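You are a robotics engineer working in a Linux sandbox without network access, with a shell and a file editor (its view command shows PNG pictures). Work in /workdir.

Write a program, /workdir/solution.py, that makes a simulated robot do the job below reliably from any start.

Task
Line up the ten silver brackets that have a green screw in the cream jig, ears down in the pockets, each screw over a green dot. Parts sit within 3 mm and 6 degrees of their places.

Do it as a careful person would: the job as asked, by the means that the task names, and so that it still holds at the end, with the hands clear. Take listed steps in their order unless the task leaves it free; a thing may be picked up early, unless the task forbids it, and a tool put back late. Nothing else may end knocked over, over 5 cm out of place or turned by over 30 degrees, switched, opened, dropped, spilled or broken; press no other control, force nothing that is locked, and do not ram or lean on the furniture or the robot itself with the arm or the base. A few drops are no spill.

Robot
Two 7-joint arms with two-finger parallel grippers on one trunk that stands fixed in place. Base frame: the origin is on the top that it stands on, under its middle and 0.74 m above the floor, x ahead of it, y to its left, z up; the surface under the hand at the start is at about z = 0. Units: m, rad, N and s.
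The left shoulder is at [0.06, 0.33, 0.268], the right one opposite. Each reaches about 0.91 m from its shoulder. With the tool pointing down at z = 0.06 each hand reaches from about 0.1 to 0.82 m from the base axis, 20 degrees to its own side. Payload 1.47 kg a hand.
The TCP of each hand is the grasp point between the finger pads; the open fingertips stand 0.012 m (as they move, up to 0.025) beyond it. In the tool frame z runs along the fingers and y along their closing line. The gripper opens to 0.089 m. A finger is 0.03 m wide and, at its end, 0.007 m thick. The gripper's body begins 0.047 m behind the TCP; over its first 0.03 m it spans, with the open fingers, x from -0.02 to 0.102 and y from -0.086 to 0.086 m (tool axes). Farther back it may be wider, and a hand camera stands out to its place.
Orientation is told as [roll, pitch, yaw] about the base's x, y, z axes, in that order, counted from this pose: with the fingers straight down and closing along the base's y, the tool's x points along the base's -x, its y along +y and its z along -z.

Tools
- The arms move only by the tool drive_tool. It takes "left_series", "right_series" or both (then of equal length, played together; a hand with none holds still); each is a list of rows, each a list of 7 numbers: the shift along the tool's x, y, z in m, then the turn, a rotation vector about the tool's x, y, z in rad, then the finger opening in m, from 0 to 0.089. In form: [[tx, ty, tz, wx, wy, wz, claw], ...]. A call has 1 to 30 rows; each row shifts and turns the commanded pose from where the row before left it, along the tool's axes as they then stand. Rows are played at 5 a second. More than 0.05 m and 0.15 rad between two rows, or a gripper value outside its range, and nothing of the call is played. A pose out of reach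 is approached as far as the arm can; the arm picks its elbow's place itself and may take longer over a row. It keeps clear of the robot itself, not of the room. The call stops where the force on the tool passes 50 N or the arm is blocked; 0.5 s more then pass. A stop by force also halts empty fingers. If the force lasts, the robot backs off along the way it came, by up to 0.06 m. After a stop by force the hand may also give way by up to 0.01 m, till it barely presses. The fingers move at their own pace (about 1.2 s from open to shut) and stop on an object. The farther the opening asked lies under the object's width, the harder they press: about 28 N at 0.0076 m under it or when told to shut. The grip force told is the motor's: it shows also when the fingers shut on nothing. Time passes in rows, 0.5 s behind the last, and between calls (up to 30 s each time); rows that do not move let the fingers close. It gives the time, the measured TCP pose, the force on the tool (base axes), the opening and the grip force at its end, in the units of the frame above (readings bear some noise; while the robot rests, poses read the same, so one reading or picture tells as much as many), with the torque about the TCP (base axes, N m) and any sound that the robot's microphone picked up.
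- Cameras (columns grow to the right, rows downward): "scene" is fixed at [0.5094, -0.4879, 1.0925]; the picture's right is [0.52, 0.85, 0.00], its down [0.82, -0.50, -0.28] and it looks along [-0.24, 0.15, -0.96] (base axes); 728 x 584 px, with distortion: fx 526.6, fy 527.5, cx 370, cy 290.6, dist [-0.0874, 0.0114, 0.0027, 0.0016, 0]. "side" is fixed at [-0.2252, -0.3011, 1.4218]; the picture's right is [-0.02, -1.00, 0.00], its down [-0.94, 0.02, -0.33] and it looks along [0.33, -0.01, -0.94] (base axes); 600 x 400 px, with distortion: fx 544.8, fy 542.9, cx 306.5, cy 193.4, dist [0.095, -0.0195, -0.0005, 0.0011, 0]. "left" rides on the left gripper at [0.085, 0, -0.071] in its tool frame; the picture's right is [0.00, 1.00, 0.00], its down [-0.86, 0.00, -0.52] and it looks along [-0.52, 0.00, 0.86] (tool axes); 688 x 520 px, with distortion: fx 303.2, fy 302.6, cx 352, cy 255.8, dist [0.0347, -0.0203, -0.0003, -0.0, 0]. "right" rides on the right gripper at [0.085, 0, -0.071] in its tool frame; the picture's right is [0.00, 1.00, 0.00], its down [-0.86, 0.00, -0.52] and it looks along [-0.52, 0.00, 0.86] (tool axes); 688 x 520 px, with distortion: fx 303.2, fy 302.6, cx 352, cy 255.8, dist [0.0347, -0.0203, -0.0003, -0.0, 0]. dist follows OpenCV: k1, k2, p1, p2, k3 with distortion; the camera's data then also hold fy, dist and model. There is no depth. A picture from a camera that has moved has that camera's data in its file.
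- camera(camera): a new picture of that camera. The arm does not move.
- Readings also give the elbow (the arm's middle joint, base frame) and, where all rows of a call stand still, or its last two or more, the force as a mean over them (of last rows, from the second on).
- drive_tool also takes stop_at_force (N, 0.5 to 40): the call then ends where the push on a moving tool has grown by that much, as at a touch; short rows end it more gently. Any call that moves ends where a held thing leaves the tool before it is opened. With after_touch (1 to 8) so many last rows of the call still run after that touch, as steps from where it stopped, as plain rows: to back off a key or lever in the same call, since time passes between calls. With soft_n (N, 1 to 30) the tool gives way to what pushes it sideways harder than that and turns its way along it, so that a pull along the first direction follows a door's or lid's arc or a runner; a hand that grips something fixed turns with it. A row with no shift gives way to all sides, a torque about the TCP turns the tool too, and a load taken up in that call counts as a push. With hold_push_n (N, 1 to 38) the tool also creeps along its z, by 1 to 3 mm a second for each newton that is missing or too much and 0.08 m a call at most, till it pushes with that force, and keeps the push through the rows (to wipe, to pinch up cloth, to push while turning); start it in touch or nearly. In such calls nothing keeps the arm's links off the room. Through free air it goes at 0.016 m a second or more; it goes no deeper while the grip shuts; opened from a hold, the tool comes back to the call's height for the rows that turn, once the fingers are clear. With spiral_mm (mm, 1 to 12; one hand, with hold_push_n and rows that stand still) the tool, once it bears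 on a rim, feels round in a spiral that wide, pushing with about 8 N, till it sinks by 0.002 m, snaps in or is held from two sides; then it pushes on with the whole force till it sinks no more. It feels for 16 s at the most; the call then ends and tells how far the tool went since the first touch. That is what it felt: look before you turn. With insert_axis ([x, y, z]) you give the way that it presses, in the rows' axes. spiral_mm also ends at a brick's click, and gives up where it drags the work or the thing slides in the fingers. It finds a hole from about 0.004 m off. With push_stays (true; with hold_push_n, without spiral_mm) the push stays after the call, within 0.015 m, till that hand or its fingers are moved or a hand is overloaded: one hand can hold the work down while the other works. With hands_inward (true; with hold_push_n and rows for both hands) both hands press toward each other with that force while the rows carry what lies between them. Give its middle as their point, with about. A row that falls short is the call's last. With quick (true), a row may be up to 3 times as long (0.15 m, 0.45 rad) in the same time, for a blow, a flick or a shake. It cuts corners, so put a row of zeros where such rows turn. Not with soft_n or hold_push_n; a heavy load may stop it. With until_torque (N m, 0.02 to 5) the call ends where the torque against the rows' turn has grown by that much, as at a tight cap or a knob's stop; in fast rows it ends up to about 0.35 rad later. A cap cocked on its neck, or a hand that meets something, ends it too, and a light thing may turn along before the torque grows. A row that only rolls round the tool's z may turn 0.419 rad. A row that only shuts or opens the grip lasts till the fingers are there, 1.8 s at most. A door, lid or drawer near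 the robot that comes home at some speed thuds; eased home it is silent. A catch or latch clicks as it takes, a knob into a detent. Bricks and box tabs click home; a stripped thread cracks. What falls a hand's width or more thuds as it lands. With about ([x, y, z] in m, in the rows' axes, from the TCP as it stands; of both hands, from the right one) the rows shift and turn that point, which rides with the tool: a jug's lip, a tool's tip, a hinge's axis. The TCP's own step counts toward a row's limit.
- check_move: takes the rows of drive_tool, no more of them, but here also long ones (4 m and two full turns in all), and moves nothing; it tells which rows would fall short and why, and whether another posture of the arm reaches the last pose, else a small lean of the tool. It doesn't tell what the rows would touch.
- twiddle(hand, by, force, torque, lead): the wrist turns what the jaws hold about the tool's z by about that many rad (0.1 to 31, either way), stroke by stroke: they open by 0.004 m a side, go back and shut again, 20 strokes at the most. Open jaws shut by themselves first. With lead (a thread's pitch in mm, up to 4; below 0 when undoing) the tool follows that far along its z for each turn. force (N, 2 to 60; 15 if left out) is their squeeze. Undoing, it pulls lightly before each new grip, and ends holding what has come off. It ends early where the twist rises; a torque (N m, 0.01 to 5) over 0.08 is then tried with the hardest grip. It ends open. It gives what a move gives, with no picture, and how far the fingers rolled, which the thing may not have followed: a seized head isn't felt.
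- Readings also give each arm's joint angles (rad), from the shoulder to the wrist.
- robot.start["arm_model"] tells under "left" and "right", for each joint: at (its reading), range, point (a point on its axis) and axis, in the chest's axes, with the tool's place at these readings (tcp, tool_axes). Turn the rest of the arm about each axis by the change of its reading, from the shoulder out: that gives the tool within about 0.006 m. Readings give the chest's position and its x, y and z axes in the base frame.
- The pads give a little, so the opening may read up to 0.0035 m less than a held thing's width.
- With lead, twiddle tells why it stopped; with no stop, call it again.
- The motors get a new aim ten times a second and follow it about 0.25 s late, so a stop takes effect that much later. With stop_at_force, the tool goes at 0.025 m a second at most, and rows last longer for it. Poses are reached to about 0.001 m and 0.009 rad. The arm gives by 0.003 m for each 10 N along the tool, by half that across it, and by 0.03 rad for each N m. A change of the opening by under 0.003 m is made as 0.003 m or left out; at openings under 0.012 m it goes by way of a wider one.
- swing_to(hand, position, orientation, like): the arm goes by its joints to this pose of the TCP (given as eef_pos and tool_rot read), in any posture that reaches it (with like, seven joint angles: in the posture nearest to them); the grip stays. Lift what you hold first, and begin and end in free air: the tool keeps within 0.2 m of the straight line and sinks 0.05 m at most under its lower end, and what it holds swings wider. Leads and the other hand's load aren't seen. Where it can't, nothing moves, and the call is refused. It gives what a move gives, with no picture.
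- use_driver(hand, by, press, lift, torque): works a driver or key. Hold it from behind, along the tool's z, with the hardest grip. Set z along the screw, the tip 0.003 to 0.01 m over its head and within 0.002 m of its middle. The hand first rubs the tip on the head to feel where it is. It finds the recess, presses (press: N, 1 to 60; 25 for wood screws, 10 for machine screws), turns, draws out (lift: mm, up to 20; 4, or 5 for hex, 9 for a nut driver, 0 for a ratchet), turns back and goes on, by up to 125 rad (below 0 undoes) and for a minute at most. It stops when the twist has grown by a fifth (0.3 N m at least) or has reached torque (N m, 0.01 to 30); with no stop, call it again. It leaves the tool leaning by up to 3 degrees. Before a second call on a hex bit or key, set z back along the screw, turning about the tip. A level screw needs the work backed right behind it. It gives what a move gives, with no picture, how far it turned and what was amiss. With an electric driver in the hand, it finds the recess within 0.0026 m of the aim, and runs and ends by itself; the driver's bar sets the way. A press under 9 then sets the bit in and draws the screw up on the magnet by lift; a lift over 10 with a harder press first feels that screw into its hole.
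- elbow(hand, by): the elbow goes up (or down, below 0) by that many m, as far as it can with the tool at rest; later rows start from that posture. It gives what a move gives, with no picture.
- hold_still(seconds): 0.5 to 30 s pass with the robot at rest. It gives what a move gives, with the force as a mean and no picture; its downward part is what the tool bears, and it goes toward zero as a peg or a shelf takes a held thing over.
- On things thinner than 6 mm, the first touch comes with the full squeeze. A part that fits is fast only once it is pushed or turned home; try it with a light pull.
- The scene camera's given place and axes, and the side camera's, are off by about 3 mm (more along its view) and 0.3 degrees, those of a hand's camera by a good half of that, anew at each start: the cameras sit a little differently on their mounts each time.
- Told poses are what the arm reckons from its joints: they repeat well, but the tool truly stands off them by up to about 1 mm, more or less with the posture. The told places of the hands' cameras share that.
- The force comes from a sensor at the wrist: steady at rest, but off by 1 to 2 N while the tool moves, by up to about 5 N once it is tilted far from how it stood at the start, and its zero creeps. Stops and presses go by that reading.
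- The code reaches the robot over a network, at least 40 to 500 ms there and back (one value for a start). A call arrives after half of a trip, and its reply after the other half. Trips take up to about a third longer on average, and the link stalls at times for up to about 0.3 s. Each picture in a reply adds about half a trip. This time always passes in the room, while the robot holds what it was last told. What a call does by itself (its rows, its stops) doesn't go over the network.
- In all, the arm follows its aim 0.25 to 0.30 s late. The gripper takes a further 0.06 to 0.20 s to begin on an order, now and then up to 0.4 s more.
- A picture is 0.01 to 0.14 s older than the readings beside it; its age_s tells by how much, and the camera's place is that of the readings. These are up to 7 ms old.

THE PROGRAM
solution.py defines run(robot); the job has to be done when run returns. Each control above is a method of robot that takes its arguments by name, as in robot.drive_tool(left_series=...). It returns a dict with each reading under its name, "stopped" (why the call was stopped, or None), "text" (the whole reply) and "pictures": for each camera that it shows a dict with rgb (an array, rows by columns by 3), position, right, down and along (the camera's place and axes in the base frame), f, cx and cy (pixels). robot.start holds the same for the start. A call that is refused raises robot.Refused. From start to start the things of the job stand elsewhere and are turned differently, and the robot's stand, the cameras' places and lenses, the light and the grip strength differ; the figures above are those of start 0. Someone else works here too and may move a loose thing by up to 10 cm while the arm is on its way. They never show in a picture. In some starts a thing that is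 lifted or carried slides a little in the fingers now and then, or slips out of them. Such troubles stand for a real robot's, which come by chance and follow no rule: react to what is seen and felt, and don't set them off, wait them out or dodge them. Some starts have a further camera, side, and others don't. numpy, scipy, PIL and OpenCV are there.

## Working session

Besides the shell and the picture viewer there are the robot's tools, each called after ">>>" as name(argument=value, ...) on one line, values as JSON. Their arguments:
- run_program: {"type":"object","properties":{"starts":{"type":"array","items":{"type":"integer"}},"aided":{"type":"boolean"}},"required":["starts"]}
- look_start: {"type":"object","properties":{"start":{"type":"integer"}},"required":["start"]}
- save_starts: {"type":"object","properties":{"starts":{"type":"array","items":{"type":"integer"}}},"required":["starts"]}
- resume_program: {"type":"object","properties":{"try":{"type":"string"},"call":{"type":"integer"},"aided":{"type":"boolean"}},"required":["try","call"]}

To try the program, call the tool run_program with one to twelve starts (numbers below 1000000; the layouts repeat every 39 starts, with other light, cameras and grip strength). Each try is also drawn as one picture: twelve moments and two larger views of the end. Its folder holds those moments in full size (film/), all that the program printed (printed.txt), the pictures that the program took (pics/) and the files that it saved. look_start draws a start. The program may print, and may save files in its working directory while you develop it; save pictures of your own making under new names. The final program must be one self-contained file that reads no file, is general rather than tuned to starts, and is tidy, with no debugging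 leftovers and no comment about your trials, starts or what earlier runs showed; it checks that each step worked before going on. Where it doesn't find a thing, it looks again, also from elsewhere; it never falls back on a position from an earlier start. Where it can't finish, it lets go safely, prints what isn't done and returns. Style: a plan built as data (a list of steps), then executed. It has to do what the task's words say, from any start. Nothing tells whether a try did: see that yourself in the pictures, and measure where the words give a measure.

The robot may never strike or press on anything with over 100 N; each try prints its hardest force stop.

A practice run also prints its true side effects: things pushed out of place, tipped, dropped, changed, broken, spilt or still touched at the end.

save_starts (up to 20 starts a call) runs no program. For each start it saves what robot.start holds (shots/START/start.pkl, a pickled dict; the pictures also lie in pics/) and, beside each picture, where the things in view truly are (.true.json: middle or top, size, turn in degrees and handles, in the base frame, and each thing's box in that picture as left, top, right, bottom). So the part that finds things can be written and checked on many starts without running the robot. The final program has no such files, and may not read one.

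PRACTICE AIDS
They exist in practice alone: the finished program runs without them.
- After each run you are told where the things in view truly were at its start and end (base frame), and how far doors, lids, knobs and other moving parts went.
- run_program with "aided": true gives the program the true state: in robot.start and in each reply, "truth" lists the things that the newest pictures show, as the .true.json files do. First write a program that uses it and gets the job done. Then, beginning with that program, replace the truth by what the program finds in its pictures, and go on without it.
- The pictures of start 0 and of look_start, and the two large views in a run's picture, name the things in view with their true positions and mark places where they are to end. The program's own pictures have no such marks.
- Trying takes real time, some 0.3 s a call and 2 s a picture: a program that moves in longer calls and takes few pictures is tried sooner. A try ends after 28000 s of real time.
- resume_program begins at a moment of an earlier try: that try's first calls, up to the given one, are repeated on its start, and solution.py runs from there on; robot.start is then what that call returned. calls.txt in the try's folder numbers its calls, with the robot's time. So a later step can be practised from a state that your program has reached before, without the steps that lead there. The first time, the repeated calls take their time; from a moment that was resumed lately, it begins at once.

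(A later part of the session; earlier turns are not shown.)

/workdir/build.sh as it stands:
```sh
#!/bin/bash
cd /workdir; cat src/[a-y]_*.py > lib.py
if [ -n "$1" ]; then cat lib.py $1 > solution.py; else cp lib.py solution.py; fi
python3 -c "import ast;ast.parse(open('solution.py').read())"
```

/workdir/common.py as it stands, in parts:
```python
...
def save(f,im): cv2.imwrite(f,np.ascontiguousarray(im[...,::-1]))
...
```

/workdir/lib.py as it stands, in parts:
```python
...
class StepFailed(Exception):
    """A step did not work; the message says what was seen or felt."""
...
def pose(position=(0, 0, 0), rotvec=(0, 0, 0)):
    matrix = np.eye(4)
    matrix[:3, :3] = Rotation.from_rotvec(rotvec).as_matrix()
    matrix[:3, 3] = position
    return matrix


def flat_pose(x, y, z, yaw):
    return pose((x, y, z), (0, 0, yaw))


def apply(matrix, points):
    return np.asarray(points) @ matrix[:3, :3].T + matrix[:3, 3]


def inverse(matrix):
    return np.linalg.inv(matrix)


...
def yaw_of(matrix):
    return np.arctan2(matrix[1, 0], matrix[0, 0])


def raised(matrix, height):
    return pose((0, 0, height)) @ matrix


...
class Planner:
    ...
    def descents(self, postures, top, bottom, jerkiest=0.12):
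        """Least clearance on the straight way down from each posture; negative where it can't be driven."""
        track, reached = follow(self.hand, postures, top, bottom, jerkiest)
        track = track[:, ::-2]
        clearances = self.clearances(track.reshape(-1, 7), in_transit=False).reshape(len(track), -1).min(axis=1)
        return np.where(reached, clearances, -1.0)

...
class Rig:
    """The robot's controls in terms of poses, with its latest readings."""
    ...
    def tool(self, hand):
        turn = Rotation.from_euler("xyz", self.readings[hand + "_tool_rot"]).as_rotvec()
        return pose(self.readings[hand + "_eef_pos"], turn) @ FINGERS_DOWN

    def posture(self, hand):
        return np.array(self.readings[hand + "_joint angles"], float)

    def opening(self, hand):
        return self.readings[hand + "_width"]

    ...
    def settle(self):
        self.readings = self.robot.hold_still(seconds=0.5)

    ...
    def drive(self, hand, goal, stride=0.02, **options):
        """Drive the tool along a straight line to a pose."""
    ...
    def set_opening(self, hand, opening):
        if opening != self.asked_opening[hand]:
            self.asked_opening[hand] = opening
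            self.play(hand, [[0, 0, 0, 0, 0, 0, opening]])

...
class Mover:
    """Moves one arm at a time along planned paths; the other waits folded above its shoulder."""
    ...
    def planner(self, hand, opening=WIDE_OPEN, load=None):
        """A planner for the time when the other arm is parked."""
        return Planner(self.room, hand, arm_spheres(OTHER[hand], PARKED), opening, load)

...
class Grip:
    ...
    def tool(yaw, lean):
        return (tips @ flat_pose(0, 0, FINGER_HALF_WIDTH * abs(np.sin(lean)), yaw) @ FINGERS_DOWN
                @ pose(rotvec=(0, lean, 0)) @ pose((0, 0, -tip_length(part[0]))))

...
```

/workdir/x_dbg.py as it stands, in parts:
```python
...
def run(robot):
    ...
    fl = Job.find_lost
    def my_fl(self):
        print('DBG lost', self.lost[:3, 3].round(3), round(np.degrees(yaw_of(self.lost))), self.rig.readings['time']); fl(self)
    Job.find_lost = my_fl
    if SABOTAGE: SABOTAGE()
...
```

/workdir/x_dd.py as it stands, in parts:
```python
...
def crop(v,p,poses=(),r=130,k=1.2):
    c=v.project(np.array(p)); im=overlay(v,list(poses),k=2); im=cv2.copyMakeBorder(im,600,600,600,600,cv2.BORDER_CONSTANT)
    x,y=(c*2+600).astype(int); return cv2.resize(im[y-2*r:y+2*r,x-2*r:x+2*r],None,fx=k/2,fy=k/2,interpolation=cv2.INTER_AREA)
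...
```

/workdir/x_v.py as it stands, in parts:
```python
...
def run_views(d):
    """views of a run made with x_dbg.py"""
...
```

```bash
cd /workdir && cat > x_drop2.py <<'EOF'
def SABOTAGE():
    """drop the bracket at some carries, over the jig or the table, some of them rolled; the program has to recover"""
    state = dict(n=0, rng=None)
    orig = Mover.travel
    def travel(self, hand, goal, load=None):
        if load is None: return orig(self, hand, goal, load)
        state['n'] += 1
        if state['rng'] is None: state['rng'] = np.random.default_rng(int(abs(self.rig.tool(hand)[0, 3]) * 1e6))
        rng = state['rng']
        if state['n'] not in (2, 6, 10): return orig(self, hand, goal, load)
        on_jig = rng.random() < 0.65
        if on_jig: orig(self, hand, goal, load)
        B = self.rig.tool(hand) @ load; pl = self.planner(hand, self.rig.opening(hand), load)
        for k in range(60):
            roll = rng.choice([-1, 1]) * rng.uniform(0.75, 1.2) * (k < 50); r = 0.06 if on_jig else 0.01
            T = raised(B, 0.035 * (roll != 0)) @ flat_pose(rng.uniform(-r, r), rng.uniform(-r, r), 0, rng.normal() * 0.4) @ pose(rotvec=(roll, 0, 0))
            if pl.descents(self.rig.posture(hand), self.rig.tool(hand), T @ inverse(load))[0] > 0.5: break
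        else: T = B
        self.rig.drive(hand, T @ inverse(load)); asked = self.rig.asked_opening[hand]
        self.rig.set_opening(hand, asked + 0.022); self.rig.settle(); self.rig.set_opening(hand, asked)
        print('DBG dropped', on_jig, T[:3, 3].round(4), round(np.degrees(roll)))
        raise StepFailed('SABOTAGE')
    Mover.travel = travel
EOF
python3 - <<'EOF'
p='/workdir/x_dbg.py'; s=open(p).read()
s=s.replace('''    def my_fl(self):
        print('DBG lost', self.lost[:3, 3].round(3), round(np.degrees(yaw_of(self.lost))), self.rig.readings['time']); fl(self)
''','''    def my_fl(self, b):
        print('DBG lost', b.pose[:3, 3].round(3), round(np.degrees(yaw_of(b.pose))), self.rig.readings['time']); fl(self, b)
        T = [t for t in Rig.last_truth or [] if t['name'] == 'zinc bracket']
        if T: t = min(T, key=lambda t: np.linalg.norm(t['centre'] - apply(b.pose, [0, 0, 0.01]))); print('DBG truth', t['centre'], t['yaw'], t['tilt'])
''')
open(p,'w').write(s)
EOF
cat x_dbg.py x_drop2.py > /tmp/x.py; ./build.sh /tmp/x.py; cat x_log.py
```

```text
import sys,glob,re,pickle,numpy as np
for d in sorted(glob.glob(f'runs/{sys.argv[1]}_*')):
    print('==',d)
    for l in open(d+'/printed.txt'):
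        l=l.rstrip()
        if not l or re.match(r'DBG (pic|hover|grip|held|down|seat|\d)|left_|right_',l) or 'changed by as much' in l: continue
        print('  ',l[:230])
```

>>> run_program(starts=[1,7,12,16], aided=true)

```text
start 1: the program ran to its end; ended at 2204 s after 1103 calls; force stops 0; side effects: none; picture: runs/014_start1/film.png
truly, at the start (base frame, m): zinc bracket middle [0.285, 0.332, 0.01], turned 87.0 degrees; zinc bracket middle [0.136, 0.069, 0.01], turned -171.0 degrees; zinc bracket middle [0.474, 0.414, 0.01], turned -11.0 degrees; zinc bracket middle [0.463, 0.265, 0.01], turned 15.0 degrees; zinc bracket middle [0.113, 0.177, 0.01], turned 70.0 degrees; zinc bracket middle [0.449, 0.027, 0.01], turned -35.0 degrees; zinc bracket middle [0.44, -0.142, 0.01], turned -118.0 degrees; zinc bracket middle [0.482, -0.355, 0.01], turned -80.0 degrees; zinc bracket middle [0.108, -0.177, 0.01], turned -92.0 degrees; zinc bracket middle [0.387, -0.39, 0.01], turned -138.0 degrees; leaflet middle [0.647, 0.021, 0.133], turned -90.0 degrees; socket face middle [0.305, 0.443, 0.009], turned 5.0 degrees; wall plate middle [0.43, 0.558, 0.021], turned -90.0 degrees; bare zinc bracket middle [0.455, 0.158, 0.01], turned 3.0 degrees; tinned contact middle [0.28, 0.533, 0.015], turned 0.0 degrees; tinned contact middle [0.28, 0.563, 0.015], turned 0.0 degrees
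truly, at the end (base frame, m): zinc bracket middle [0.3, 0.093, 0.018], turned 0.0 degrees; zinc bracket middle [0.364, 0.28, 0.01], turned 26.0 degrees; zinc bracket middle [0.082, 0.186, 0.01], turned -99.0 degrees; zinc bracket middle [0.3, 0.133, 0.018], turned 0.0 degrees; zinc bracket middle [0.301, 0.174, 0.018], turned 0.0 degrees; zinc bracket middle [0.301, -0.066, 0.018], turned 0.0 degrees; zinc bracket middle [0.3, -0.186, 0.018], turned 0.0 degrees; zinc bracket middle [0.3, -0.106, 0.018], turned 0.0 degrees; zinc bracket middle [0.299, -0.027, 0.018], turned 0.0 degrees; zinc bracket middle [0.3, -0.146, 0.018], turned 0.0 degrees; bare zinc bracket middle [0.455, 0.158, 0.01], turned 3.0 degrees; socket face middle [0.305, 0.443, 0.009], turned 5.0 degrees
c 133 2114.9
DBG 2114.9 left None 0.0335 [ 0. -0. -1.] 20.0 6.5 [0.2   0.303] [0.1   0.18  0.022] [135.   0. -95.]
DBG pic 134 2122.3
DBG hover 0.88 [0.2    0.3027 0.0217] -94.7 0.0003 0.0 True
DBG grip -0.0002 0.0321 16.7 [-0.1, -1.2, 0.1]
DBG lost [0.101 0.181 0.024] -94 2142.6
DBG pic 135 2150.1
DBG pic 136 2155.6
DBG pic 137 2160.9
DBG found 3 0.84 (array([0.0814, 0.184 , 0.0117]), array([180.,   0., -95.]))
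DBG truth [0.082, 0.185, 0.01] -95.0 180
DBG 2160.9 left None 0.0335 [ 0. -0. -1.] -20.0 9.6 [0.081 0.184] [0.16  0.12  0.022] [135.   0. -95.]
DBG pic 138 2194.2
DBG hover 0.78 [0.0812 0.1841 0.0212] -95.3 0.0005 0.01 True
DBG grip 0.0003 0.0243 0.0 [0.2, -0.5, 0.6]
seat bracket 9 of 10: the fingers ended 0.000 m short of the bracket and 0.024 m apart
Not done: seat bracket 9 of 10; seat bracket 10 of 10; check the whole row; take the left hand clear; take the right hand clear

start 7: the program ran to its end; ended at 3010 s after 1434 calls; force stops 0; side effects: none; picture: runs/014_start7/film.png
truly, at the start (base frame, m): zinc bracket middle [0.13, 0.003, 0.01], turned 43.0 degrees; zinc bracket middle [0.335, -0.22, 0.01], turned 177.0 degrees; zinc bracket middle [0.444, -0.001, 0.01], turned -93.0 degrees; zinc bracket middle [0.005, -0.143, 0.01], turned -155.0 degrees; zinc bracket middle [0.351, 0.02, 0.01], turned 38.0 degrees; zinc bracket middle [0.325, -0.408, 0.01], turned -170.0 degrees; zinc bracket middle [0.351, -0.469, 0.01], turned -1.0 degrees; zinc bracket middle [0.486, -0.611, 0.01], turned 180.0 degrees; zinc bracket middle [0.305, -0.732, 0.01], turned -22.0 degrees; zinc bracket middle [0.059, -0.679, 0.01], turned -122.0 degrees; bare zinc bracket middle [0.355, -0.142, 0.01], turned 3.0 degrees; leaflet middle [0.541, -0.318, 0.133], turned -92.0 degrees; bare zinc bracket middle [0.355, -0.557, 0.01], turned 171.0 degrees; socket face middle [0.205, 0.143, 0.009], turned 5.0 degrees; wall plate middle [0.33, 0.258, 0.021], turned -90.0 degrees; tinned contact middle [0.18, 0.233, 0.015], turned 0.0 degrees
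truly, at the end (base frame, m): zinc bracket middle [0.199, -0.127, 0.018], turned 0.0 degrees; zinc bracket middle [0.2, -0.488, 0.018], turned 0.0 degrees; zinc bracket middle [0.199, -0.366, 0.018], turned 0.0 degrees; zinc bracket middle [0.2, -0.408, 0.018], turned 0.0 degrees; zinc bracket middle [0.201, -0.168, 0.018], turned 0.0 degrees; zinc bracket middle [-0.014, -0.733, 0.01], turned 33.0 degrees; zinc bracket middle [0.2, -0.447, 0.018], turned 0.0 degrees; zinc bracket middle [0.199, -0.207, 0.018], turned 0.0 degrees; zinc bracket middle [0.2, -0.287, 0.018], turned 0.0 degrees; zinc bracket middle [0.199, -0.247, 0.018], turned 1.0 degrees; tinned contact middle [0.18, 0.233, 0.015], turned 0.0 degrees
, 0.7, -0.6]
seat bracket 10 of 10: the right arm has no room to go down
DBG drv stop [  9.4  -0.1 -21.3] [0. 0. 0.] stopped in row 15 (right hand): the force on the tool changed by as much as was asked; the commanded pose now  [0.3, 0.3, -1.0] 0.0327
DBG lost [-0.009 -0.737  0.066] 31 2951.8
DBG pic 174 2958.9
DBG pic 175 2964.5
DBG pic 176 2972.3
DBG found 3 0.91 (array([-0.0091, -0.7375,  0.0111]), array([180.,   0.,  30.]))
DBG truth [-0.01, -0.737, 0.01] 30.0 180
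DBG 2972.3 right None 0.0335 [ 0. -0. -1.] 20.0 8.5 [-0.009 -0.737] [-0.02  -0.6    0.022] [135.   0.  30.]
DBG pic 177 3000.1
DBG hover 0.95 [-0.0091 -0.7375  0.0211] 30.3 0.0001 0.0 True
DBG grip 0.0002 0.024 4.5 [0.2, 0.4, -0.6]
seat bracket 10 of 10: the fingers ended 0.000 m short of the bracket and 0.024 m apart
Not done: seat bracket 10 of 10; check the whole row; take the left hand clear; take the right hand clear

start 12: the program ran to its end; ended at 1931 s after 896 calls; force stops 0; side effects: none; picture: runs/014_start12/film.png
truly, at the start (base frame, m): zinc bracket middle [0.226, 0.341, 0.01], turned -46.0 degrees; zinc bracket middle [0.111, 0.127, 0.01], turned 62.0 degrees; zinc bracket middle [0.509, 0.35, 0.01], turned -49.0 degrees; zinc bracket middle [0.348, 0.289, 0.01], turned -13.0 degrees; zinc bracket middle [0.441, 0.03, 0.01], turned 55.0 degrees; zinc bracket middle [0.455, -0.084, 0.01], turned 165.0 degrees; zinc bracket middle [0.467, -0.156, 0.01], turned -12.0 degrees; zinc bracket middle [0.446, -0.324, 0.01], turned -176.0 degrees; zinc bracket middle [0.154, -0.205, 0.01], turned -84.0 degrees; zinc bracket middle [0.213, -0.36, 0.01], turned 25.0 degrees; bare zinc bracket middle [0.455, 0.158, 0.01], turned 3.0 degrees; bare zinc bracket middle [0.455, -0.257, 0.01], turned 171.0 degrees; socket face middle [0.305, 0.443, 0.009], turned 5.0 degrees; leaflet middle [0.643, 0.014, 0.133], turned -91.0 degrees; tinned contact middle [0.28, 0.533, 0.015], turned 0.0 degrees; wall plate middle [0.43, 0.558, 0.021], turned -90.0 degrees
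truly, at the end (base frame, m): zinc bracket middle [0.3, 0.094, 0.018], turned 0.0 degrees; zinc bracket middle [0.357, -0.022, 0.015], turned -28.0 degrees; zinc bracket middle [0.299, 0.052, 0.018], turned 0.0 degrees; zinc bracket middle [0.299, 0.133, 0.018], turned 0.0 degrees; zinc bracket middle [0.299, 0.174, 0.018], turned 0.0 degrees; zinc bracket middle [0.301, -0.187, 0.018], turned 0.0 degrees; zinc bracket middle [0.472, -0.098, 0.01], turned -8.0 degrees; zinc bracket middle [0.299, -0.106, 0.018], turned 0.0 degrees; zinc bracket middle [0.299, 0.014, 0.018], turned 0.0 degrees; zinc bracket middle [0.299, -0.067, 0.018], turned 1.0 degrees; bare zinc bracket middle [0.455, -0.257, 0.01], turned 171.0 degrees; leaflet middle [0.643, 0.014, 0.133], turned -91.0 degrees
ruth [0.301, -0.187, 0.018] 0.0 0
DBG lost [ 0.52  -0.365  0.081] -12 1814.2
DBG pic 170 1838.2
DBG pic 171 1844.5
DBG pic 172 1852.1
DBG found 3 0.23 (array([ 0.4709, -0.2709,  0.0252]), array([ 28.,  13., 161.]))
DBG truth [0.472, -0.098, 0.01] -8.0 120
DBG lost [0.434 0.139 0.031] 90 1852.1
DBG pic 173 1877.9
DBG pic 174 1882.0
DBG pic 175 1887.4
DBG found 3 0.19 (array([0.4573, 0.1554, 0.0201]), array([ 5., 12.,  7.]))
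DBG truth [0.299, 0.174, 0.018] 0.0 0
DBG 1887.4 right None 0.066 [ 0. -1.  0.] 90.0 4.9 [ 0.308 -0.221] [ 0.22  -0.3    0.014] [ -40.    0. -180.]
DBG pic 176 1919.4
DBG hover 0.42 [ 0.3077 -0.2205  0.0142] 178.5 0.0003 0.07 True
DBG grip -0.0003 0.0578 1.3 [-2.4, -0.4, 3.7]
seat bracket 10 of 10: the fingers ended -0.000 m short of the bracket and 0.058 m apart
Not done: seat bracket 10 of 10; check the whole row; take the left hand clear; take the right hand clear

start 16: the program ran to its end; ended at 735 s after 434 calls; force stops 0; side effects: none; picture: runs/014_start16/film.png
truly, at the start (base frame, m): zinc bracket middle [0.19, -0.13, 0.01], turned 106.0 degrees; zinc bracket middle [0.349, -0.106, 0.01], turned -64.0 degrees; zinc bracket middle [0.536, 0.004, 0.01], turned 145.0 degrees; zinc bracket middle [0.59, -0.111, 0.01], turned 137.0 degrees; zinc bracket middle [0.432, -0.431, 0.01], turned -101.0 degrees; zinc bracket middle [0.178, -0.329, 0.01], turned 94.0 degrees; zinc bracket middle [0.399, -0.76, 0.01], turned -69.0 degrees; zinc bracket middle [0.509, -0.762, 0.01], turned 34.0 degrees; zinc bracket middle [0.16, -0.468, 0.01], turned -109.0 degrees; zinc bracket middle [0.047, -0.648, 0.01], turned 129.0 degrees; socket face middle [0.305, 0.043, 0.009], turned 5.0 degrees; wall plate middle [0.43, 0.158, 0.021], turned -90.0 degrees; bare zinc bracket middle [0.455, -0.242, 0.01], turned 3.0 degrees; tinned contact middle [0.28, 0.133, 0.015], turned 0.0 degrees; tinned contact middle [0.28, 0.163, 0.015], turned 0.0 degrees; brass contact middle [0.28, 0.193, 0.015], turned 0.0 degrees
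truly, at the end (base frame, m): zinc bracket middle [0.3, -0.507, 0.018], turned 0.0 degrees; zinc bracket middle [0.301, -0.466, 0.018], turned 0.0 degrees; zinc bracket middle [0.536, 0.004, 0.01], turned 145.0 degrees; zinc bracket middle [0.59, -0.111, 0.01], turned 137.0 degrees; zinc bracket middle [0.3, -0.587, 0.018], turned 0.0 degrees; zinc bracket middle [0.137, -0.327, 0.01], turned 89.0 degrees; zinc bracket middle [0.241, -0.338, 0.015], turned -41.0 degrees; zinc bracket middle [0.299, -0.345, 0.02], turned 0.0 degrees; zinc bracket middle [0.3, -0.547, 0.018], turned 0.0 degrees; zinc bracket middle [0.299, -0.377, 0.02], turned 0.0 degrees; bare zinc bracket middle [0.455, -0.242, 0.01], turned 3.0 degrees; bare zinc bracket middle [0.452, -0.635, 0.01], turned 159.0 degrees; socket face middle [0.305, 0.043, 0.009], turned 5.0 degrees; leaflet middle [0.637, -0.474, 0.133], turned -87.0 degrees
  -0.346  0.008] 0 692.4
DBG pic 66 695.0
DBG pic 67 697.8
DBG pic 68 702.5
DBG found 3 0.66 (array([ 0.241 , -0.3373,  0.0146]), array([  0.,  -5., -42.]))
DBG truth [0.241, -0.338, 0.015] -42.0 5
DBG 702.5 right 6 0.066 [0. 0. 1.] 0.0 1.0 [ 0.242 -0.338] [ 0.3   -0.346  0.008] [ 0.  0. -0.]
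DBG pic 69 728.8
DBG hover 0.78 [ 0.2418 -0.3379  0.0051] -41.9 0.0004 0.0 True
DBG drv stop [  0.3  -0.5 -12.5] [0.4 0.2 0.1] stopped in row 11 (right hand): the force on the tool changed by as much as was asked; the commanded pose now  [0.1, -0.9, 2.2] 0.08
DBG grip 0.0125 0.08 0.2 [0.1, -0.9, 2.2]
seat bracket 5 of 10: the fingers ended 0.012 m short of the bracket and 0.080 m apart
Not done: seat bracket 5 of 10; seat bracket 6 of 10; seat bracket 7 of 10; seat bracket 8 of 10; seat bracket 9 of 10; seat bracket 10 of 10; check the whole row; take the left hand clear; take the right hand clear
```

```bash
cd /workdir
for s in 1 7; do echo == $s; grep -v "DBG pic\|DBG held\|DBG down\|DBG seat\|^left_\|^right_" runs/014_start$s/printed.txt | cut -c1-150 | sed 's/stopped in row.*commanded pose now/../; s/array//g' | awk '/dropped/{f=1} f' | head -75; done
```

```text
== 1
DBG dropped True [ 0.3395 -0.1299  0.0799] 47
seat bracket 2 of 10: SABOTAGE
DBG lost [ 0.34  -0.13   0.081] -7 163.1
DBG found 3 0.78 (([ 0.3301, -0.0974,  0.0238]), ([-142.,   -7.,   17.]))
DBG truth [0.33, -0.097, 0.023] 17.0 142
DBG 175.8 right None 0.066 [ 0.   -0.87 -0.5 ] -60.0 6.1 [ 0.331 -0.103] [ 0.22 -0.3   0.02] [-110.   -0.   62.]
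DBG hover 0.83 [ 0.331  -0.1037  0.0317] 17.3 0.0002 0.0 True
DBG grip -0.0009 0.0672 27.6 [-3.1, 0.8, 6.4]
DBG drv stop [ 0.2  0.2 -2.1] [0.3 0.3 0.3] stopped in row 11 (right hand): the force on the tool changed by as much as was asked; the commanded pose 
DBG lost [ 0.22  -0.301  0.022] 62 237.4
DBG found 3 0.44 (([ 0.2181, -0.2975,  0.0202]), ([-98.,  -1.,  60.]))
DBG truth [0.217, -0.298, 0.016] 61.0 96
DBG 253.1 right 1 0.066 [0. 0. 1.] 0.0 1.1 [ 0.387 -0.387] [ 0.299 -0.147  0.008] [0. 0. 0.]
DBG hover 0.89 [ 0.3875 -0.3907  0.0009] -138.3 0.0036 0.0 True
DBG grip -0.0001 0.0672 26.5 [0.4, 0.0, 0.2]
DBG 306.5 right 2 0.066 [0. 0. 1.] 0.0 1.0 [ 0.481 -0.354] [ 0.3   -0.107  0.008] [0. 0. 0.]
DBG hover 0.81 [ 0.4806 -0.3547  0.0012] -79.5 0.0009 0.0 True
DBG grip 0.0001 0.0672 26.6 [0.0, 0.3, 1.0]
DBG drv stop [-0.3  0.4 -0.7] [-0.2 -0.4 -0. ] stopped in row 10 (right hand): the force on the tool changed by as much as was asked; the commanded po
DBG 341.9 left 9 0.066 [0. 0. 1.] 0.0 0.9 [0.446 0.025] [0.299 0.173 0.008] [0. 0. 0.]
seat bracket 4 of 10: the bracket is no longer where it was seen
DBG 357.4 left 9 0.066 [0. 0. 1.] 0.0 2.1 [0.134 0.069] [0.299 0.173 0.008] [0. 0. 0.]
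DBG hover 0.89 [0.1345 0.0687 0.0011] -171.2 0.0011 0.0 True
DBG grip -0.0001 0.0672 26.2 [0.4, 1.2, 4.5]
DBG dropped True [0.355  0.1976 0.0809] 53
seat bracket 4 of 10: SABOTAGE
DBG lost [0.356 0.197 0.081] -15 385.4
DBG found 3 0.15 (([0.3746, 0.128 , 0.0241]), ([  92.,   -7., -115.]))
DBG truth [0.364, 0.28, 0.01] 26.0 120
DBG 400.6 left 9 0.066 [0. 0. 1.] 0.0 1.2 [0.112 0.176] [0.299 0.173 0.008] [0. 0. 0.]
DBG hover 0.88 [0.1123 0.1764 0.0013] 70.3 0.0006 0.01 True
DBG grip 0.0004 0.0675 26.3 [-0.9, 0.3, 2.4]
DBG 455.1 left 8 0.066 [0. 0. 1.] 0.0 0.8 [0.461 0.264] [0.3   0.133 0.009] [0. 0. 0.]
DBG hover 0.87 [0.4628 0.2649 0.0014] 15.0 0.0022 0.0 True
DBG grip -0.0007 0.0672 27.8 [-0.6, -0.1, 0.9]
DBG 486.1 left 7 0.066 [0. 0. 1.] 0.0 0.9 [0.285 0.331] [0.3   0.094 0.009] [0. 0. 0.]
DBG hover 0.88 [0.2861 0.3322 0.0008] 87.4 0.0022 0.0 True
DBG grip -0.0 0.0672 27.0 [-0.1, -0.3, 0.5]
DBG 517.4 left 6 0.066 [0. 0. 1.] 0.0 0.9 [0.475 0.408] [0.3   0.053 0.008] [ 0.  0. -0.]
DBG hover 0.88 [0.4742 0.4135 0.0019] -11.3 0.0057 0.01 True
DBG grip -0.0007 0.0672 27.9 [0.0, -0.1, 0.7]
DBG dropped True [0.289  0.0064 0.081 ] -60
seat bracket 7 of 10: SABOTAGE
DBG lost [0.29  0.006 0.081] -9 548.3
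DBG found 3 0.78 (([0.3066, 0.0406, 0.0203]), ([-180.,   -0.,  -34.]))
DBG truth [0.307, 0.041, 0.018] -34.0 180
DBG 565.1 left None 0.0335 [ 0. -0. -1.] -0.0 4.7 [0.307 0.041] [ 0.1   -0.12   0.022] [135.   0. -34.]
DBG hover 0.86 [0.3066 0.0405 0.03  ] -33.4 0.0003 0.01 True
DBG grip 0.0006 0.0327 21.6 [0.2, 0.1, 0.1]
DBG lost [ 0.1   -0.12   0.022] -34 613.0
DBG found 3 0.83 (([ 0.0881, -0.1361,  0.0114]), ([-180.,   -0.,  -31.]))
DBG truth [0.089, -0.137, 0.01] -31.0 180
DBG 637.8 right 3 0.066 [0. 0. 1.] 0.0 1.1 [ 0.457 -0.034] [ 0.3   -0.067  0.008] [0. 0. 0.]
DBG swing right True [-0.47 -0.93  0.36  1.95  0.13  1.84 -0.18] [-1.02 -0.93  0.73  1.81  0.3   1.68 -0.43] [-0.85 -0.82  0.72  1.82  0.18  1.64 -0.3
DBG hover 0.82 [ 0.4584 -0.0342  0.0007] -35.5 0.0017 0.0 True
DBG grip 0.0007 0.0672 27.6 [0.7, 0.7, 2.6]
DBG drv stop [ 0.5  0.7 -0.7] [-0.3  0.3 -0.1] stopped in row 10 (right hand): the force on the tool changed by as much as was asked; the commanded po
DBG 702.6 right None 0.0335 [ 0. -0. -1.] -20.0 6.9 [ 0.088 -0.136] [0.1   0.12  0.022] [135.   0. -76.]
DBG hover 0.84 [ 0.0881 -0.1362  0.0212] -30.6 0.0001 0.0 True
DBG grip 0.0003 0.0321 18.9 [0.6, 0.5, 0.7]
DBG lost [0.1   0.12  0.023] -76 742.5
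DBG found 2 0.82 (([0.0824, 0.1138, 0.0111]), ([-180.,    0.,  -74.]))
DBG truth [0.082, 0.114, 0.01] -74.0 180
DBG 766.3 right None 0.066 [ 0. -1.  0.] 90.0 6.9 [ 0.227 -0.302] [ 0.16  -0.06   0.014] [-40.   0.  60.]
DBG hover 0.49 [ 0.2247 -0.3037  0.0174] 61.3 0.0049 0.03 True
DBG grip -0.0007 0.0675 27.3 [0.4, 1.0, 0.8]
DBG lost [ 0.161 -0.061  0.014] 61 822.9
DBG found 3 0.78 (([ 0.1577, -0.0588,  0.0106]), ([ 0., -0., 61.]))
DBG truth [0.158, -0.059, 0.01] 61.0 0
DBG 839.7 left None 0.0335 [ 0. -0. -1.] -20.0 6.6 [0.082 0.114] [0.16  0.18  0.022] [135.   0. -74.]
DBG hover 0.71 [0.0828 0.1139 0.0215] -74.0 0.0006 0.01 True
DBG grip -0.0 0.0237 0.9 [0.1, 0.1, 1.2]
seat bracket 8 of 10: the fingers ended -0.000 m short of the bracket and 0.024 m apart
DBG lost [0.083 0.114 0.022] -74 892.5
DBG swing left True [ 2.14 -1.55 -0.71  2.91 -0.77  1.44  1.91] [ 1.64 -1.7  -0.53  2.86 -0.64  1.35  1.67] [ 1.35 -1.56 -0.44  2.89 -0.38  1.19  1.42
== 7
DBG dropped True [ 0.2007 -0.434   0.0802] 49
seat bracket 2 of 10: SABOTAGE
DBG lost [ 0.201 -0.434  0.08 ] -39 219.6
DBG found 3 0.67 (([ 0.2408, -0.3793,  0.0243]), ([168.,  -8., -33.]))
DBG truth [0.24, -0.38, 0.024] -33.0 166
DBG 237.7 right None 0.0335 [ 0. -0. -1.] 20.0 5.5 [ 0.241 -0.377] [ 0.04  -0.48   0.022] [135.   0. -33.]
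DBG hover 0.79 [ 0.2408 -0.3768  0.0339] -33.1 0.0001 0.0 True
DBG grip -0.0004 0.0327 24.9 [-0.2, 0.5, 0.3]
DBG lost [ 0.041 -0.48   0.022] -33 285.6
DBG found 3 0.92 (([ 0.0313, -0.4983,  0.011 ]), ([-180.,   -0.,  -30.]))
DBG truth [0.031, -0.497, 0.01] -30.0 180
DBG 304.2 right 1 0.066 [0. 0. 1.] 0.0 0.7 [ 0.337 -0.495] [ 0.201 -0.447  0.007] [0. 0. 0.]
DBG hover 0.94 [ 3.373e-01 -4.950e-01  2.000e-04] 0.1 0.0006 0.0 True
DBG grip -0.0004 0.0675 23.3 [-0.4, 0.5, 1.0]
DBG 358.0 right 2 0.066 [0. 0. 1.] 0.0 4.1 [ 0.005 -0.144] [ 0.201 -0.407  0.007] [0. 0. 0.]
DBG hover 0.93 [ 4.700e-03 -1.431e-01 -1.000e-04] -155.2 0.0004 0.0 True
DBG grip 0.0009 0.0672 25.3 [-0.6, 0.2, 0.7]
DBG drv stop [-0.4  0.  -0.2] [ 0.2 -0.3 -0.4] stopped in row 10 (right hand): the force on the tool changed by as much as was asked; the commanded po
DBG 420.1 right 3 0.0116 [0. 0. 1.] 0.0 3.5 [ 0.444 -0.   ] [ 0.2   -0.366  0.008] [ 0.  0. -0.]
DBG hover 0.86 [ 4.437e-01 -4.000e-04  6.000e-04] -92.9 0.0007 0.0 True
DBG grip 0.0005 0.0111 19.8 [-0.3, 0.2, 0.3]
DBG dropped True [ 0.2582 -0.4024  0.081 ] -50
seat bracket 4 of 10: SABOTAGE
DBG lost [ 0.258 -0.402  0.081] -22 471.4
DBG found 3 0.79 (([ 0.2528, -0.3999,  0.0143]), ([ -0.,   5., -43.]))
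DBG truth [0.252, -0.4, 0.015] -43.0 5
DBG 490.1 right 3 0.066 [0. 0. 1.] 30.0 2.6 [ 0.252 -0.399] [ 0.2   -0.366  0.008] [ 0.  0. -0.]
DBG hover 0.89 [ 0.2521 -0.3994  0.0044] -43.1 0.0001 0.0 True
DBG grip 0.0002 0.0672 23.3 [-0.7, 0.2, 0.4]
DBG 541.4 right 4 0.0116 [0. 0. 1.] 0.0 3.6 [ 0.06  -0.679] [ 0.201 -0.326  0.008] [0. 0. 0.]
DBG swing right True [ 0.62 -0.77 -0.82  2.48  0.58 -1.2  -0.88] [ 0.79 -1.22 -0.68  2.39  1.29 -1.23 -1.07] [ 0.48 -1.01 -0.65  2.42  1.39 -0.93 -0.9
DBG hover 0.86 [ 5.930e-02 -6.787e-01  1.000e-04] -122.2 0.0012 0.0 True
DBG grip -0.0001 0.0111 22.1 [-0.5, 0.5, 0.1]
seat bracket 5 of 10: the bracket does not hang in the fingers as it should
DBG drv stop [ -0.3  -0.6 -13.9] [-0.  -0.  -0.2] stopped in row 14 (right hand): the force on the tool changed by as much as was asked; the commanded
DBG lost [ 0.06  -0.679  0.045] -122 593.3
DBG found 3 0.85 (([ 0.0614, -0.6785,  0.0106]), ([  -0.,   -0., -122.]))
DBG truth [0.061, -0.679, 0.01] -122.0 0
DBG 607.2 right 4 0.0116 [0. 0. 1.] -15.0 3.8 [ 0.061 -0.679] [ 0.201 -0.326  0.008] [0. 0. 0.]
DBG hover 0.89 [ 6.180e-02 -6.786e-01 -2.000e-04] -122.2 0.001 0.0 True
DBG grip 0.0012 0.0111 21.5 [-0.5, 0.1, -0.1]
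DBG dropped True [ 0.2192 -0.3451  0.0803] -44
seat bracket 5 of 10: SABOTAGE
DBG lost [ 0.22  -0.345  0.081] -5 668.4
DBG swing right True [ 0.71 -1.74 -0.93  2.71 -0.96  1.7  -0.6 ] [ 0.59 -1.91 -0.82  2.49 -0.9   1.71  0.62] [ 0.26 -1.53 -0.92  2.54 -0.63  1.38  0.3
DBG found 3 0.66 (([ 0.2092, -0.3452,  0.0222]), ([  1.,  -4., -30.]))
DBG truth [0.209, -0.346, 0.022] -30.0 4
DBG 695.0 right 4 0.0116 [0. 0. 1.] 15.0 3.2 [ 0.485 -0.608] [ 0.201 -0.326  0.008] [0. 0. 0.]
DBG hover 0.98 [ 4.869e-01 -6.104e-01 -2.000e-04] 179.8 0.004 0.0 True
DBG grip -0.0007 0.0111 19.1 [-0.3, 0.3, -0.3]
DBG drv stop [ 2.4  0.6 -9.1] [-0.   0.   0.1] stopped in row 10 (right hand): the force on the tool changed by as much as was asked; the commanded po
DBG drv stop [ 1.7  0.  -9.3] [-0.   0.   0.1] stopped in row 10 (right hand): the force on the tool changed by as much as was asked; the commanded po
DBG drv stop [ 2.6 -0.1 -8.9] [-0.1 -0.1  0.1] stopped in row 10 (right hand): the force on the tool changed by as much as was asked; the commanded po
seat bracket 5 of 10: the ears meet something above the pocket's floor
DBG drv stop [  4.5  -0.7 -15.6] [ 0.   0.2 -0.1] stopped in row 15 (right hand): the force on the tool changed by as much as was asked; the commanded
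DBG lost [ 0.484 -0.609  0.044] 180 793.5
DBG found 3 0.9 (([ 0.484 , -0.6085,  0.0106]), ([ -0.,   0., 180.]))
DBG truth [0.483, -0.609, 0.01] 180.0 0
DBG lost [ 0.201 -0.326  0.008] 0 813.0
DBG found 3 0.17 (([ 0.2597, -0.3583,  0.0216]), ([-95.,  -3., -97.]))
DBG truth [0.208, -0.347, 0.022] -29.0 4
DBG 861.4 right 5 0.0116 [0. 0. 1.] -15.0 3.4 [ 0.484 -0.608] [ 0.2   -0.286  0.008] [0. 0. 0.]
DBG hover 0.86 [ 4.839e-01 -6.088e-01 -4.000e-04] 179.6 0.0011 0.01 True
DBG grip 0.0003 0.0117 20.6 [-0.5, 0.6, -0.5]
seat bracket 5 of 10: the bracket does not hang in the fingers as it should
DBG drv stop [ -4.6   0.4 -16. ] [ 0.1 -0.1  0.1] stopped in row 14 (right hand): the force on the tool changed by as much as was asked; the commanded
DBG lost [ 0.484 -0.609  0.045] 180 946.1
DBG found 3 0.89 (([ 0.4833, -0.6084,  0.0098]), ([ -0.,  -0., 180.]))
DBG truth [0.483, -0.609, 0.01] 180.0 0
DBG 963.1 right 5 0.066 [0. 0. 1.] 30.0 3.1 [ 0.308 -0.729] [ 0.2   -0.286  0.008] [0. 0. 0.]
DBG hover 0.94 [ 3.047e-01 -7.319e-01 -3.000e-04] -22.2 0.0047 0.0 True
DBG grip 0.0006 0.0672 24.4 [-0.5, 0.9, 0.2]
DBG 1018.7 left 9 0.066 [0. 0. 1.] -15.0 2.7 [0.13  0.002] [ 0.2   -0.127  0.008] [0. 0. 0.]
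DBG hover 0.85 [0.1306 0.0024 0.0004] 43.5 0.001 0.0 True
DBG grip 0.0001 0.0672 24.5 [-1.1, 0.3, -0.2]
```

```bash
cd /workdir && cat > x_l2.sh <<'EOF'
#!/bin/bash
grep -v "^left_\|^right_\|^ *$" runs/$1/printed.txt | grep -v "${2:-DBG pic}" | sed 's/stopped in row.*commanded pose now/../; s/array//g; s/DBG //; s/  */ /g' | cut -c1-140
EOF
chmod +x x_l2.sh; ./x_l2.sh 014_start16 | tail -62; echo; ./x_l2.sh 014_start7 zzz | grep -B3 "does not hang"
```

```text
lost [ 0.29 -0.396 0.022] -49 380.9
found 3 0.49 (([ 0.2755, -0.3958, 0.0168]), ([121., -1., -47.]))
truth [0.275, -0.396, 0.018] -47.0 120
393.6 right 4 0.066 [0. 0. 1.] 0.0 1.4 [ 0.399 -0.76 ] [ 0.3 -0.427 0.008] [ 0. 0. -0.]
hover 0.92 [ 3.984e-01 -7.596e-01 3.000e-04] -68.6 0.0013 0.01 True
grip 0.0007 0.0672 26.3 [-0.1, -0.5, 0.3]
held 0.88 [-1.4 0.2 3.2] [ 0. -0. -0.]
drv stop [ 0.4 -0.3 -10.1] [-0.2 0.1 0.2] .. l [-0.5, 0.1, 0.6] 0.0672
down 0.0101 True [-0.5, 0.1, 0.6] 0.0672
held 0.86 [-1.4 0.1 3.1] [-0. -0. -0.]
drv stop [ 0.6 -0.7 -10. ] [ 0.5 -0. -0.3] .. l [0.0, -0.3, 0.0] 0.0672
down 0.01 True [0.0, -0.3, 0.0] 0.0672
held 0.85 [-1.3 0.1 3.1] [-0. -0. -0.]
drv stop [ 0.6 -1.1 -10.1] [0.3 0. 0.1] .. l [-0.2, -0.3, 0.7] 0.0672
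down 0.0101 True [-0.2, -0.3, 0.7] 0.0672
seat bracket 5 of 10: the ears meet something above the pocket's floor
drv stop [-0.2 0.2 -6.8] [-0.3 -0.2 -0.3] .. [0.3, -0.1, 0.1] 0.0672
lost [ 0.399 -0.761 0.046] -69 465.8
found 3 0.89 (([ 0.4008, -0.7599, 0.0097]), ([ 0., 0., -69.]))
truth [0.401, -0.76, 0.01] -69.0 0
lost [ 0.3 -0.427 0.008] 0 479.3
found 3 0.25 (([ 0.2581, -0.4185, 0.0327]), ([-74., 3., 93.]))
truth [0.276, -0.396, 0.018] -47.0 120
516.0 right 5 0.066 [0. 0. 1.] 0.0 1.0 [ 0.401 -0.76 ] [ 0.3 -0.386 0.008] [ 0. 0. -0.]
hover 0.89 [ 4.009e-01 -7.599e-01 3.000e-04] -68.9 0.0006 0.01 True
grip -0.0009 0.0672 28.0 [0.2, 0.1, 0.6]
held 0.7 [-0.3 0.2 1.1] [ 0. 0. -0.]
drv stop [ 0.6 -0.4 -18.5] [ 0.1 0.1 -0. ] .. l [0.2, -0.4, 0.3] 0.0672
down 0.0185 True [0.2, -0.4, 0.3] 0.0672
held 0.73 [-0.2 0.1 1. ] [-0. 0. 0.]
drv stop [ 0.7 -0.1 -18.8] [-0.1 0. -0. ] .. l [-0.7, 0.0, 0.8] 0.0672
down 0.0188 True [-0.7, 0.0, 0.8] 0.0672
held 0.68 [-0.2 0.1 0.9] [0. 0. 0.]
drv stop [ -0.3 0.3 -17.9] [ 0.2 0.2 -0.1] .. l [-0.2, -0.4, 0.0] 0.0672
down 0.0179 True [-0.2, -0.4, 0.0] 0.0672
dropped True [ 0.4557 -0.7604 0.0812] -48
seat bracket 5 of 10: the ears meet something above the pocket's floor
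lost [ 0.456 -0.76 0.081] -28 583.3
found 3 0.79 (([ 0.4595, -0.7745, 0.0221]), ([ -0., -14., -6.]))
truth [0.46, -0.775, 0.023] -6.0 14
lost [ 0.3 -0.386 0.008] 0 595.0
found 3 0.21 (([ 0.2939, -0.445 , 0.0138]), ([116., -3., 115.]))
truth [0.277, -0.396, 0.018] -47.0 120
627.6 right 6 0.0116 [0. 0. 1.] 0.0 3.9 [ 0.509 -0.762] [ 0.3 -0.347 0.008] [ 0. 0. -0.]
hover 0.79 [ 5.090e-01 -7.613e-01 -2.000e-04] 33.9 0.0004 0.0 True
grip -0.0005 0.0112 22.9 [0.0, -0.2, 0.2]
held 0.8 [-1.6 0.4 1.4] [ 0. -0. -0.]
drv stop [-0.7 -0.1 -6. ] [-0.1 0.1 0.2] .. [0.2, 0.1, 0.1] 0.0116
down 0.006 True [0.2, 0.1, 0.1] 0.0116
held 0.57 [-2.8 0.5 3.8] [0. 7.5 0. ]
down 0.0006 False [1.7, 1.3, 2.7] 0.0112
seat 0.54 [-0.4 2.4 0.9] 0.032 0.96
seat bracket 5 of 10: the bracket does not show in its pocket
lost [ 0.3 -0.346 0.008] 0 692.4
found 3 0.66 (([ 0.241 , -0.3373, 0.0146]), ([ 0., -5., -42.]))
truth [0.241, -0.338, 0.015] -42.0 5
702.5 right 6 0.066 [0. 0. 1.] 0.0 1.0 [ 0.242 -0.338] [ 0.3 -0.346 0.008] [ 0. 0. -0.]
hover 0.78 [ 0.2418 -0.3379 0.0051] -41.9 0.0004 0.0 True
drv stop [ 0.3 -0.5 -12.5] [0.4 0.2 0.1] .. [0.1, -0.9, 2.2] 0.08
grip 0.0125 0.08 0.2 [0.1, -0.9, 2.2]
seat bracket 5 of 10: the fingers ended 0.012 m short of the bracket and 0.080 m apart
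Not done: seat bracket 5 of 10; seat bracket 6 of 10; seat bracket 7 of 10; seat bracket 8 of 10; seat bracket 9 of 10; seat bracket 10 of 1

grip -0.0001 0.0111 22.1 [-0.5, 0.5, 0.1]
pic 43 578.0
held 0.0 [-0. -0. 0.] [-0. 0. -0.]
seat bracket 5 of 10: the bracket does not hang in the fingers as it should
--
grip 0.0003 0.0117 20.6 [-0.5, 0.6, -0.5]
pic 62 921.6
held 0.0 [-0. -0. 0.] [-0. -0. 0.]
seat bracket 5 of 10: the bracket does not hang in the fingers as it should
```

```bash
cd /workdir && grep -A5 "DBG lost \[0.356 0.197\|DBG lost \[ 0.22  -0.301" runs/014_start1/printed.txt | cut -c1-80
```

```text
DBG lost [ 0.22  -0.301  0.022] 62 237.4
DBG pic 23 242.3
DBG pic 24 247.7
DBG pic 25 253.1
DBG found 3 0.44 (array([ 0.2181, -0.2975,  0.0202]), array([-98.,  -1.,  60.]))
DBG truth [0.217, -0.298, 0.016] 61.0 96
--
DBG lost [0.356 0.197 0.081] -15 385.4
DBG pic 34 391.5
DBG pic 35 394.9
DBG pic 36 400.6
DBG found 3 0.15 (array([0.3746, 0.128 , 0.0241]), array([  92.,   -7., -115.]))
DBG truth [0.364, 0.28, 0.01] 26.0 120
```

```bash
cd /workdir && cat > x_t.py <<'EOF'
from x_dd import *
vs,_,_=run_views('014_start1')
r1=np.hstack([crop(vs[k],(0.217,-0.298,0.016),r=110,k=1.7) for k in (23,24,25)]+[crop(vs[k],(0.364,0.28,0.01),r=110,k=1.7) for k in (34,)])
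v7,_,_=run_views('014_start7')
r2=np.hstack([crop(vs[k],(0.364,0.28,0.01),r=110,k=1.7) for k in (35,36)]+[crop(v7[k],apply(v7[k].tool,(0,0,0.02)),r=220,k=0.85) for k in (43,62)])
save('t.png',np.vstack([r1,r2]))
EOF
python3 x_t.py
```

```text
(no output)
```

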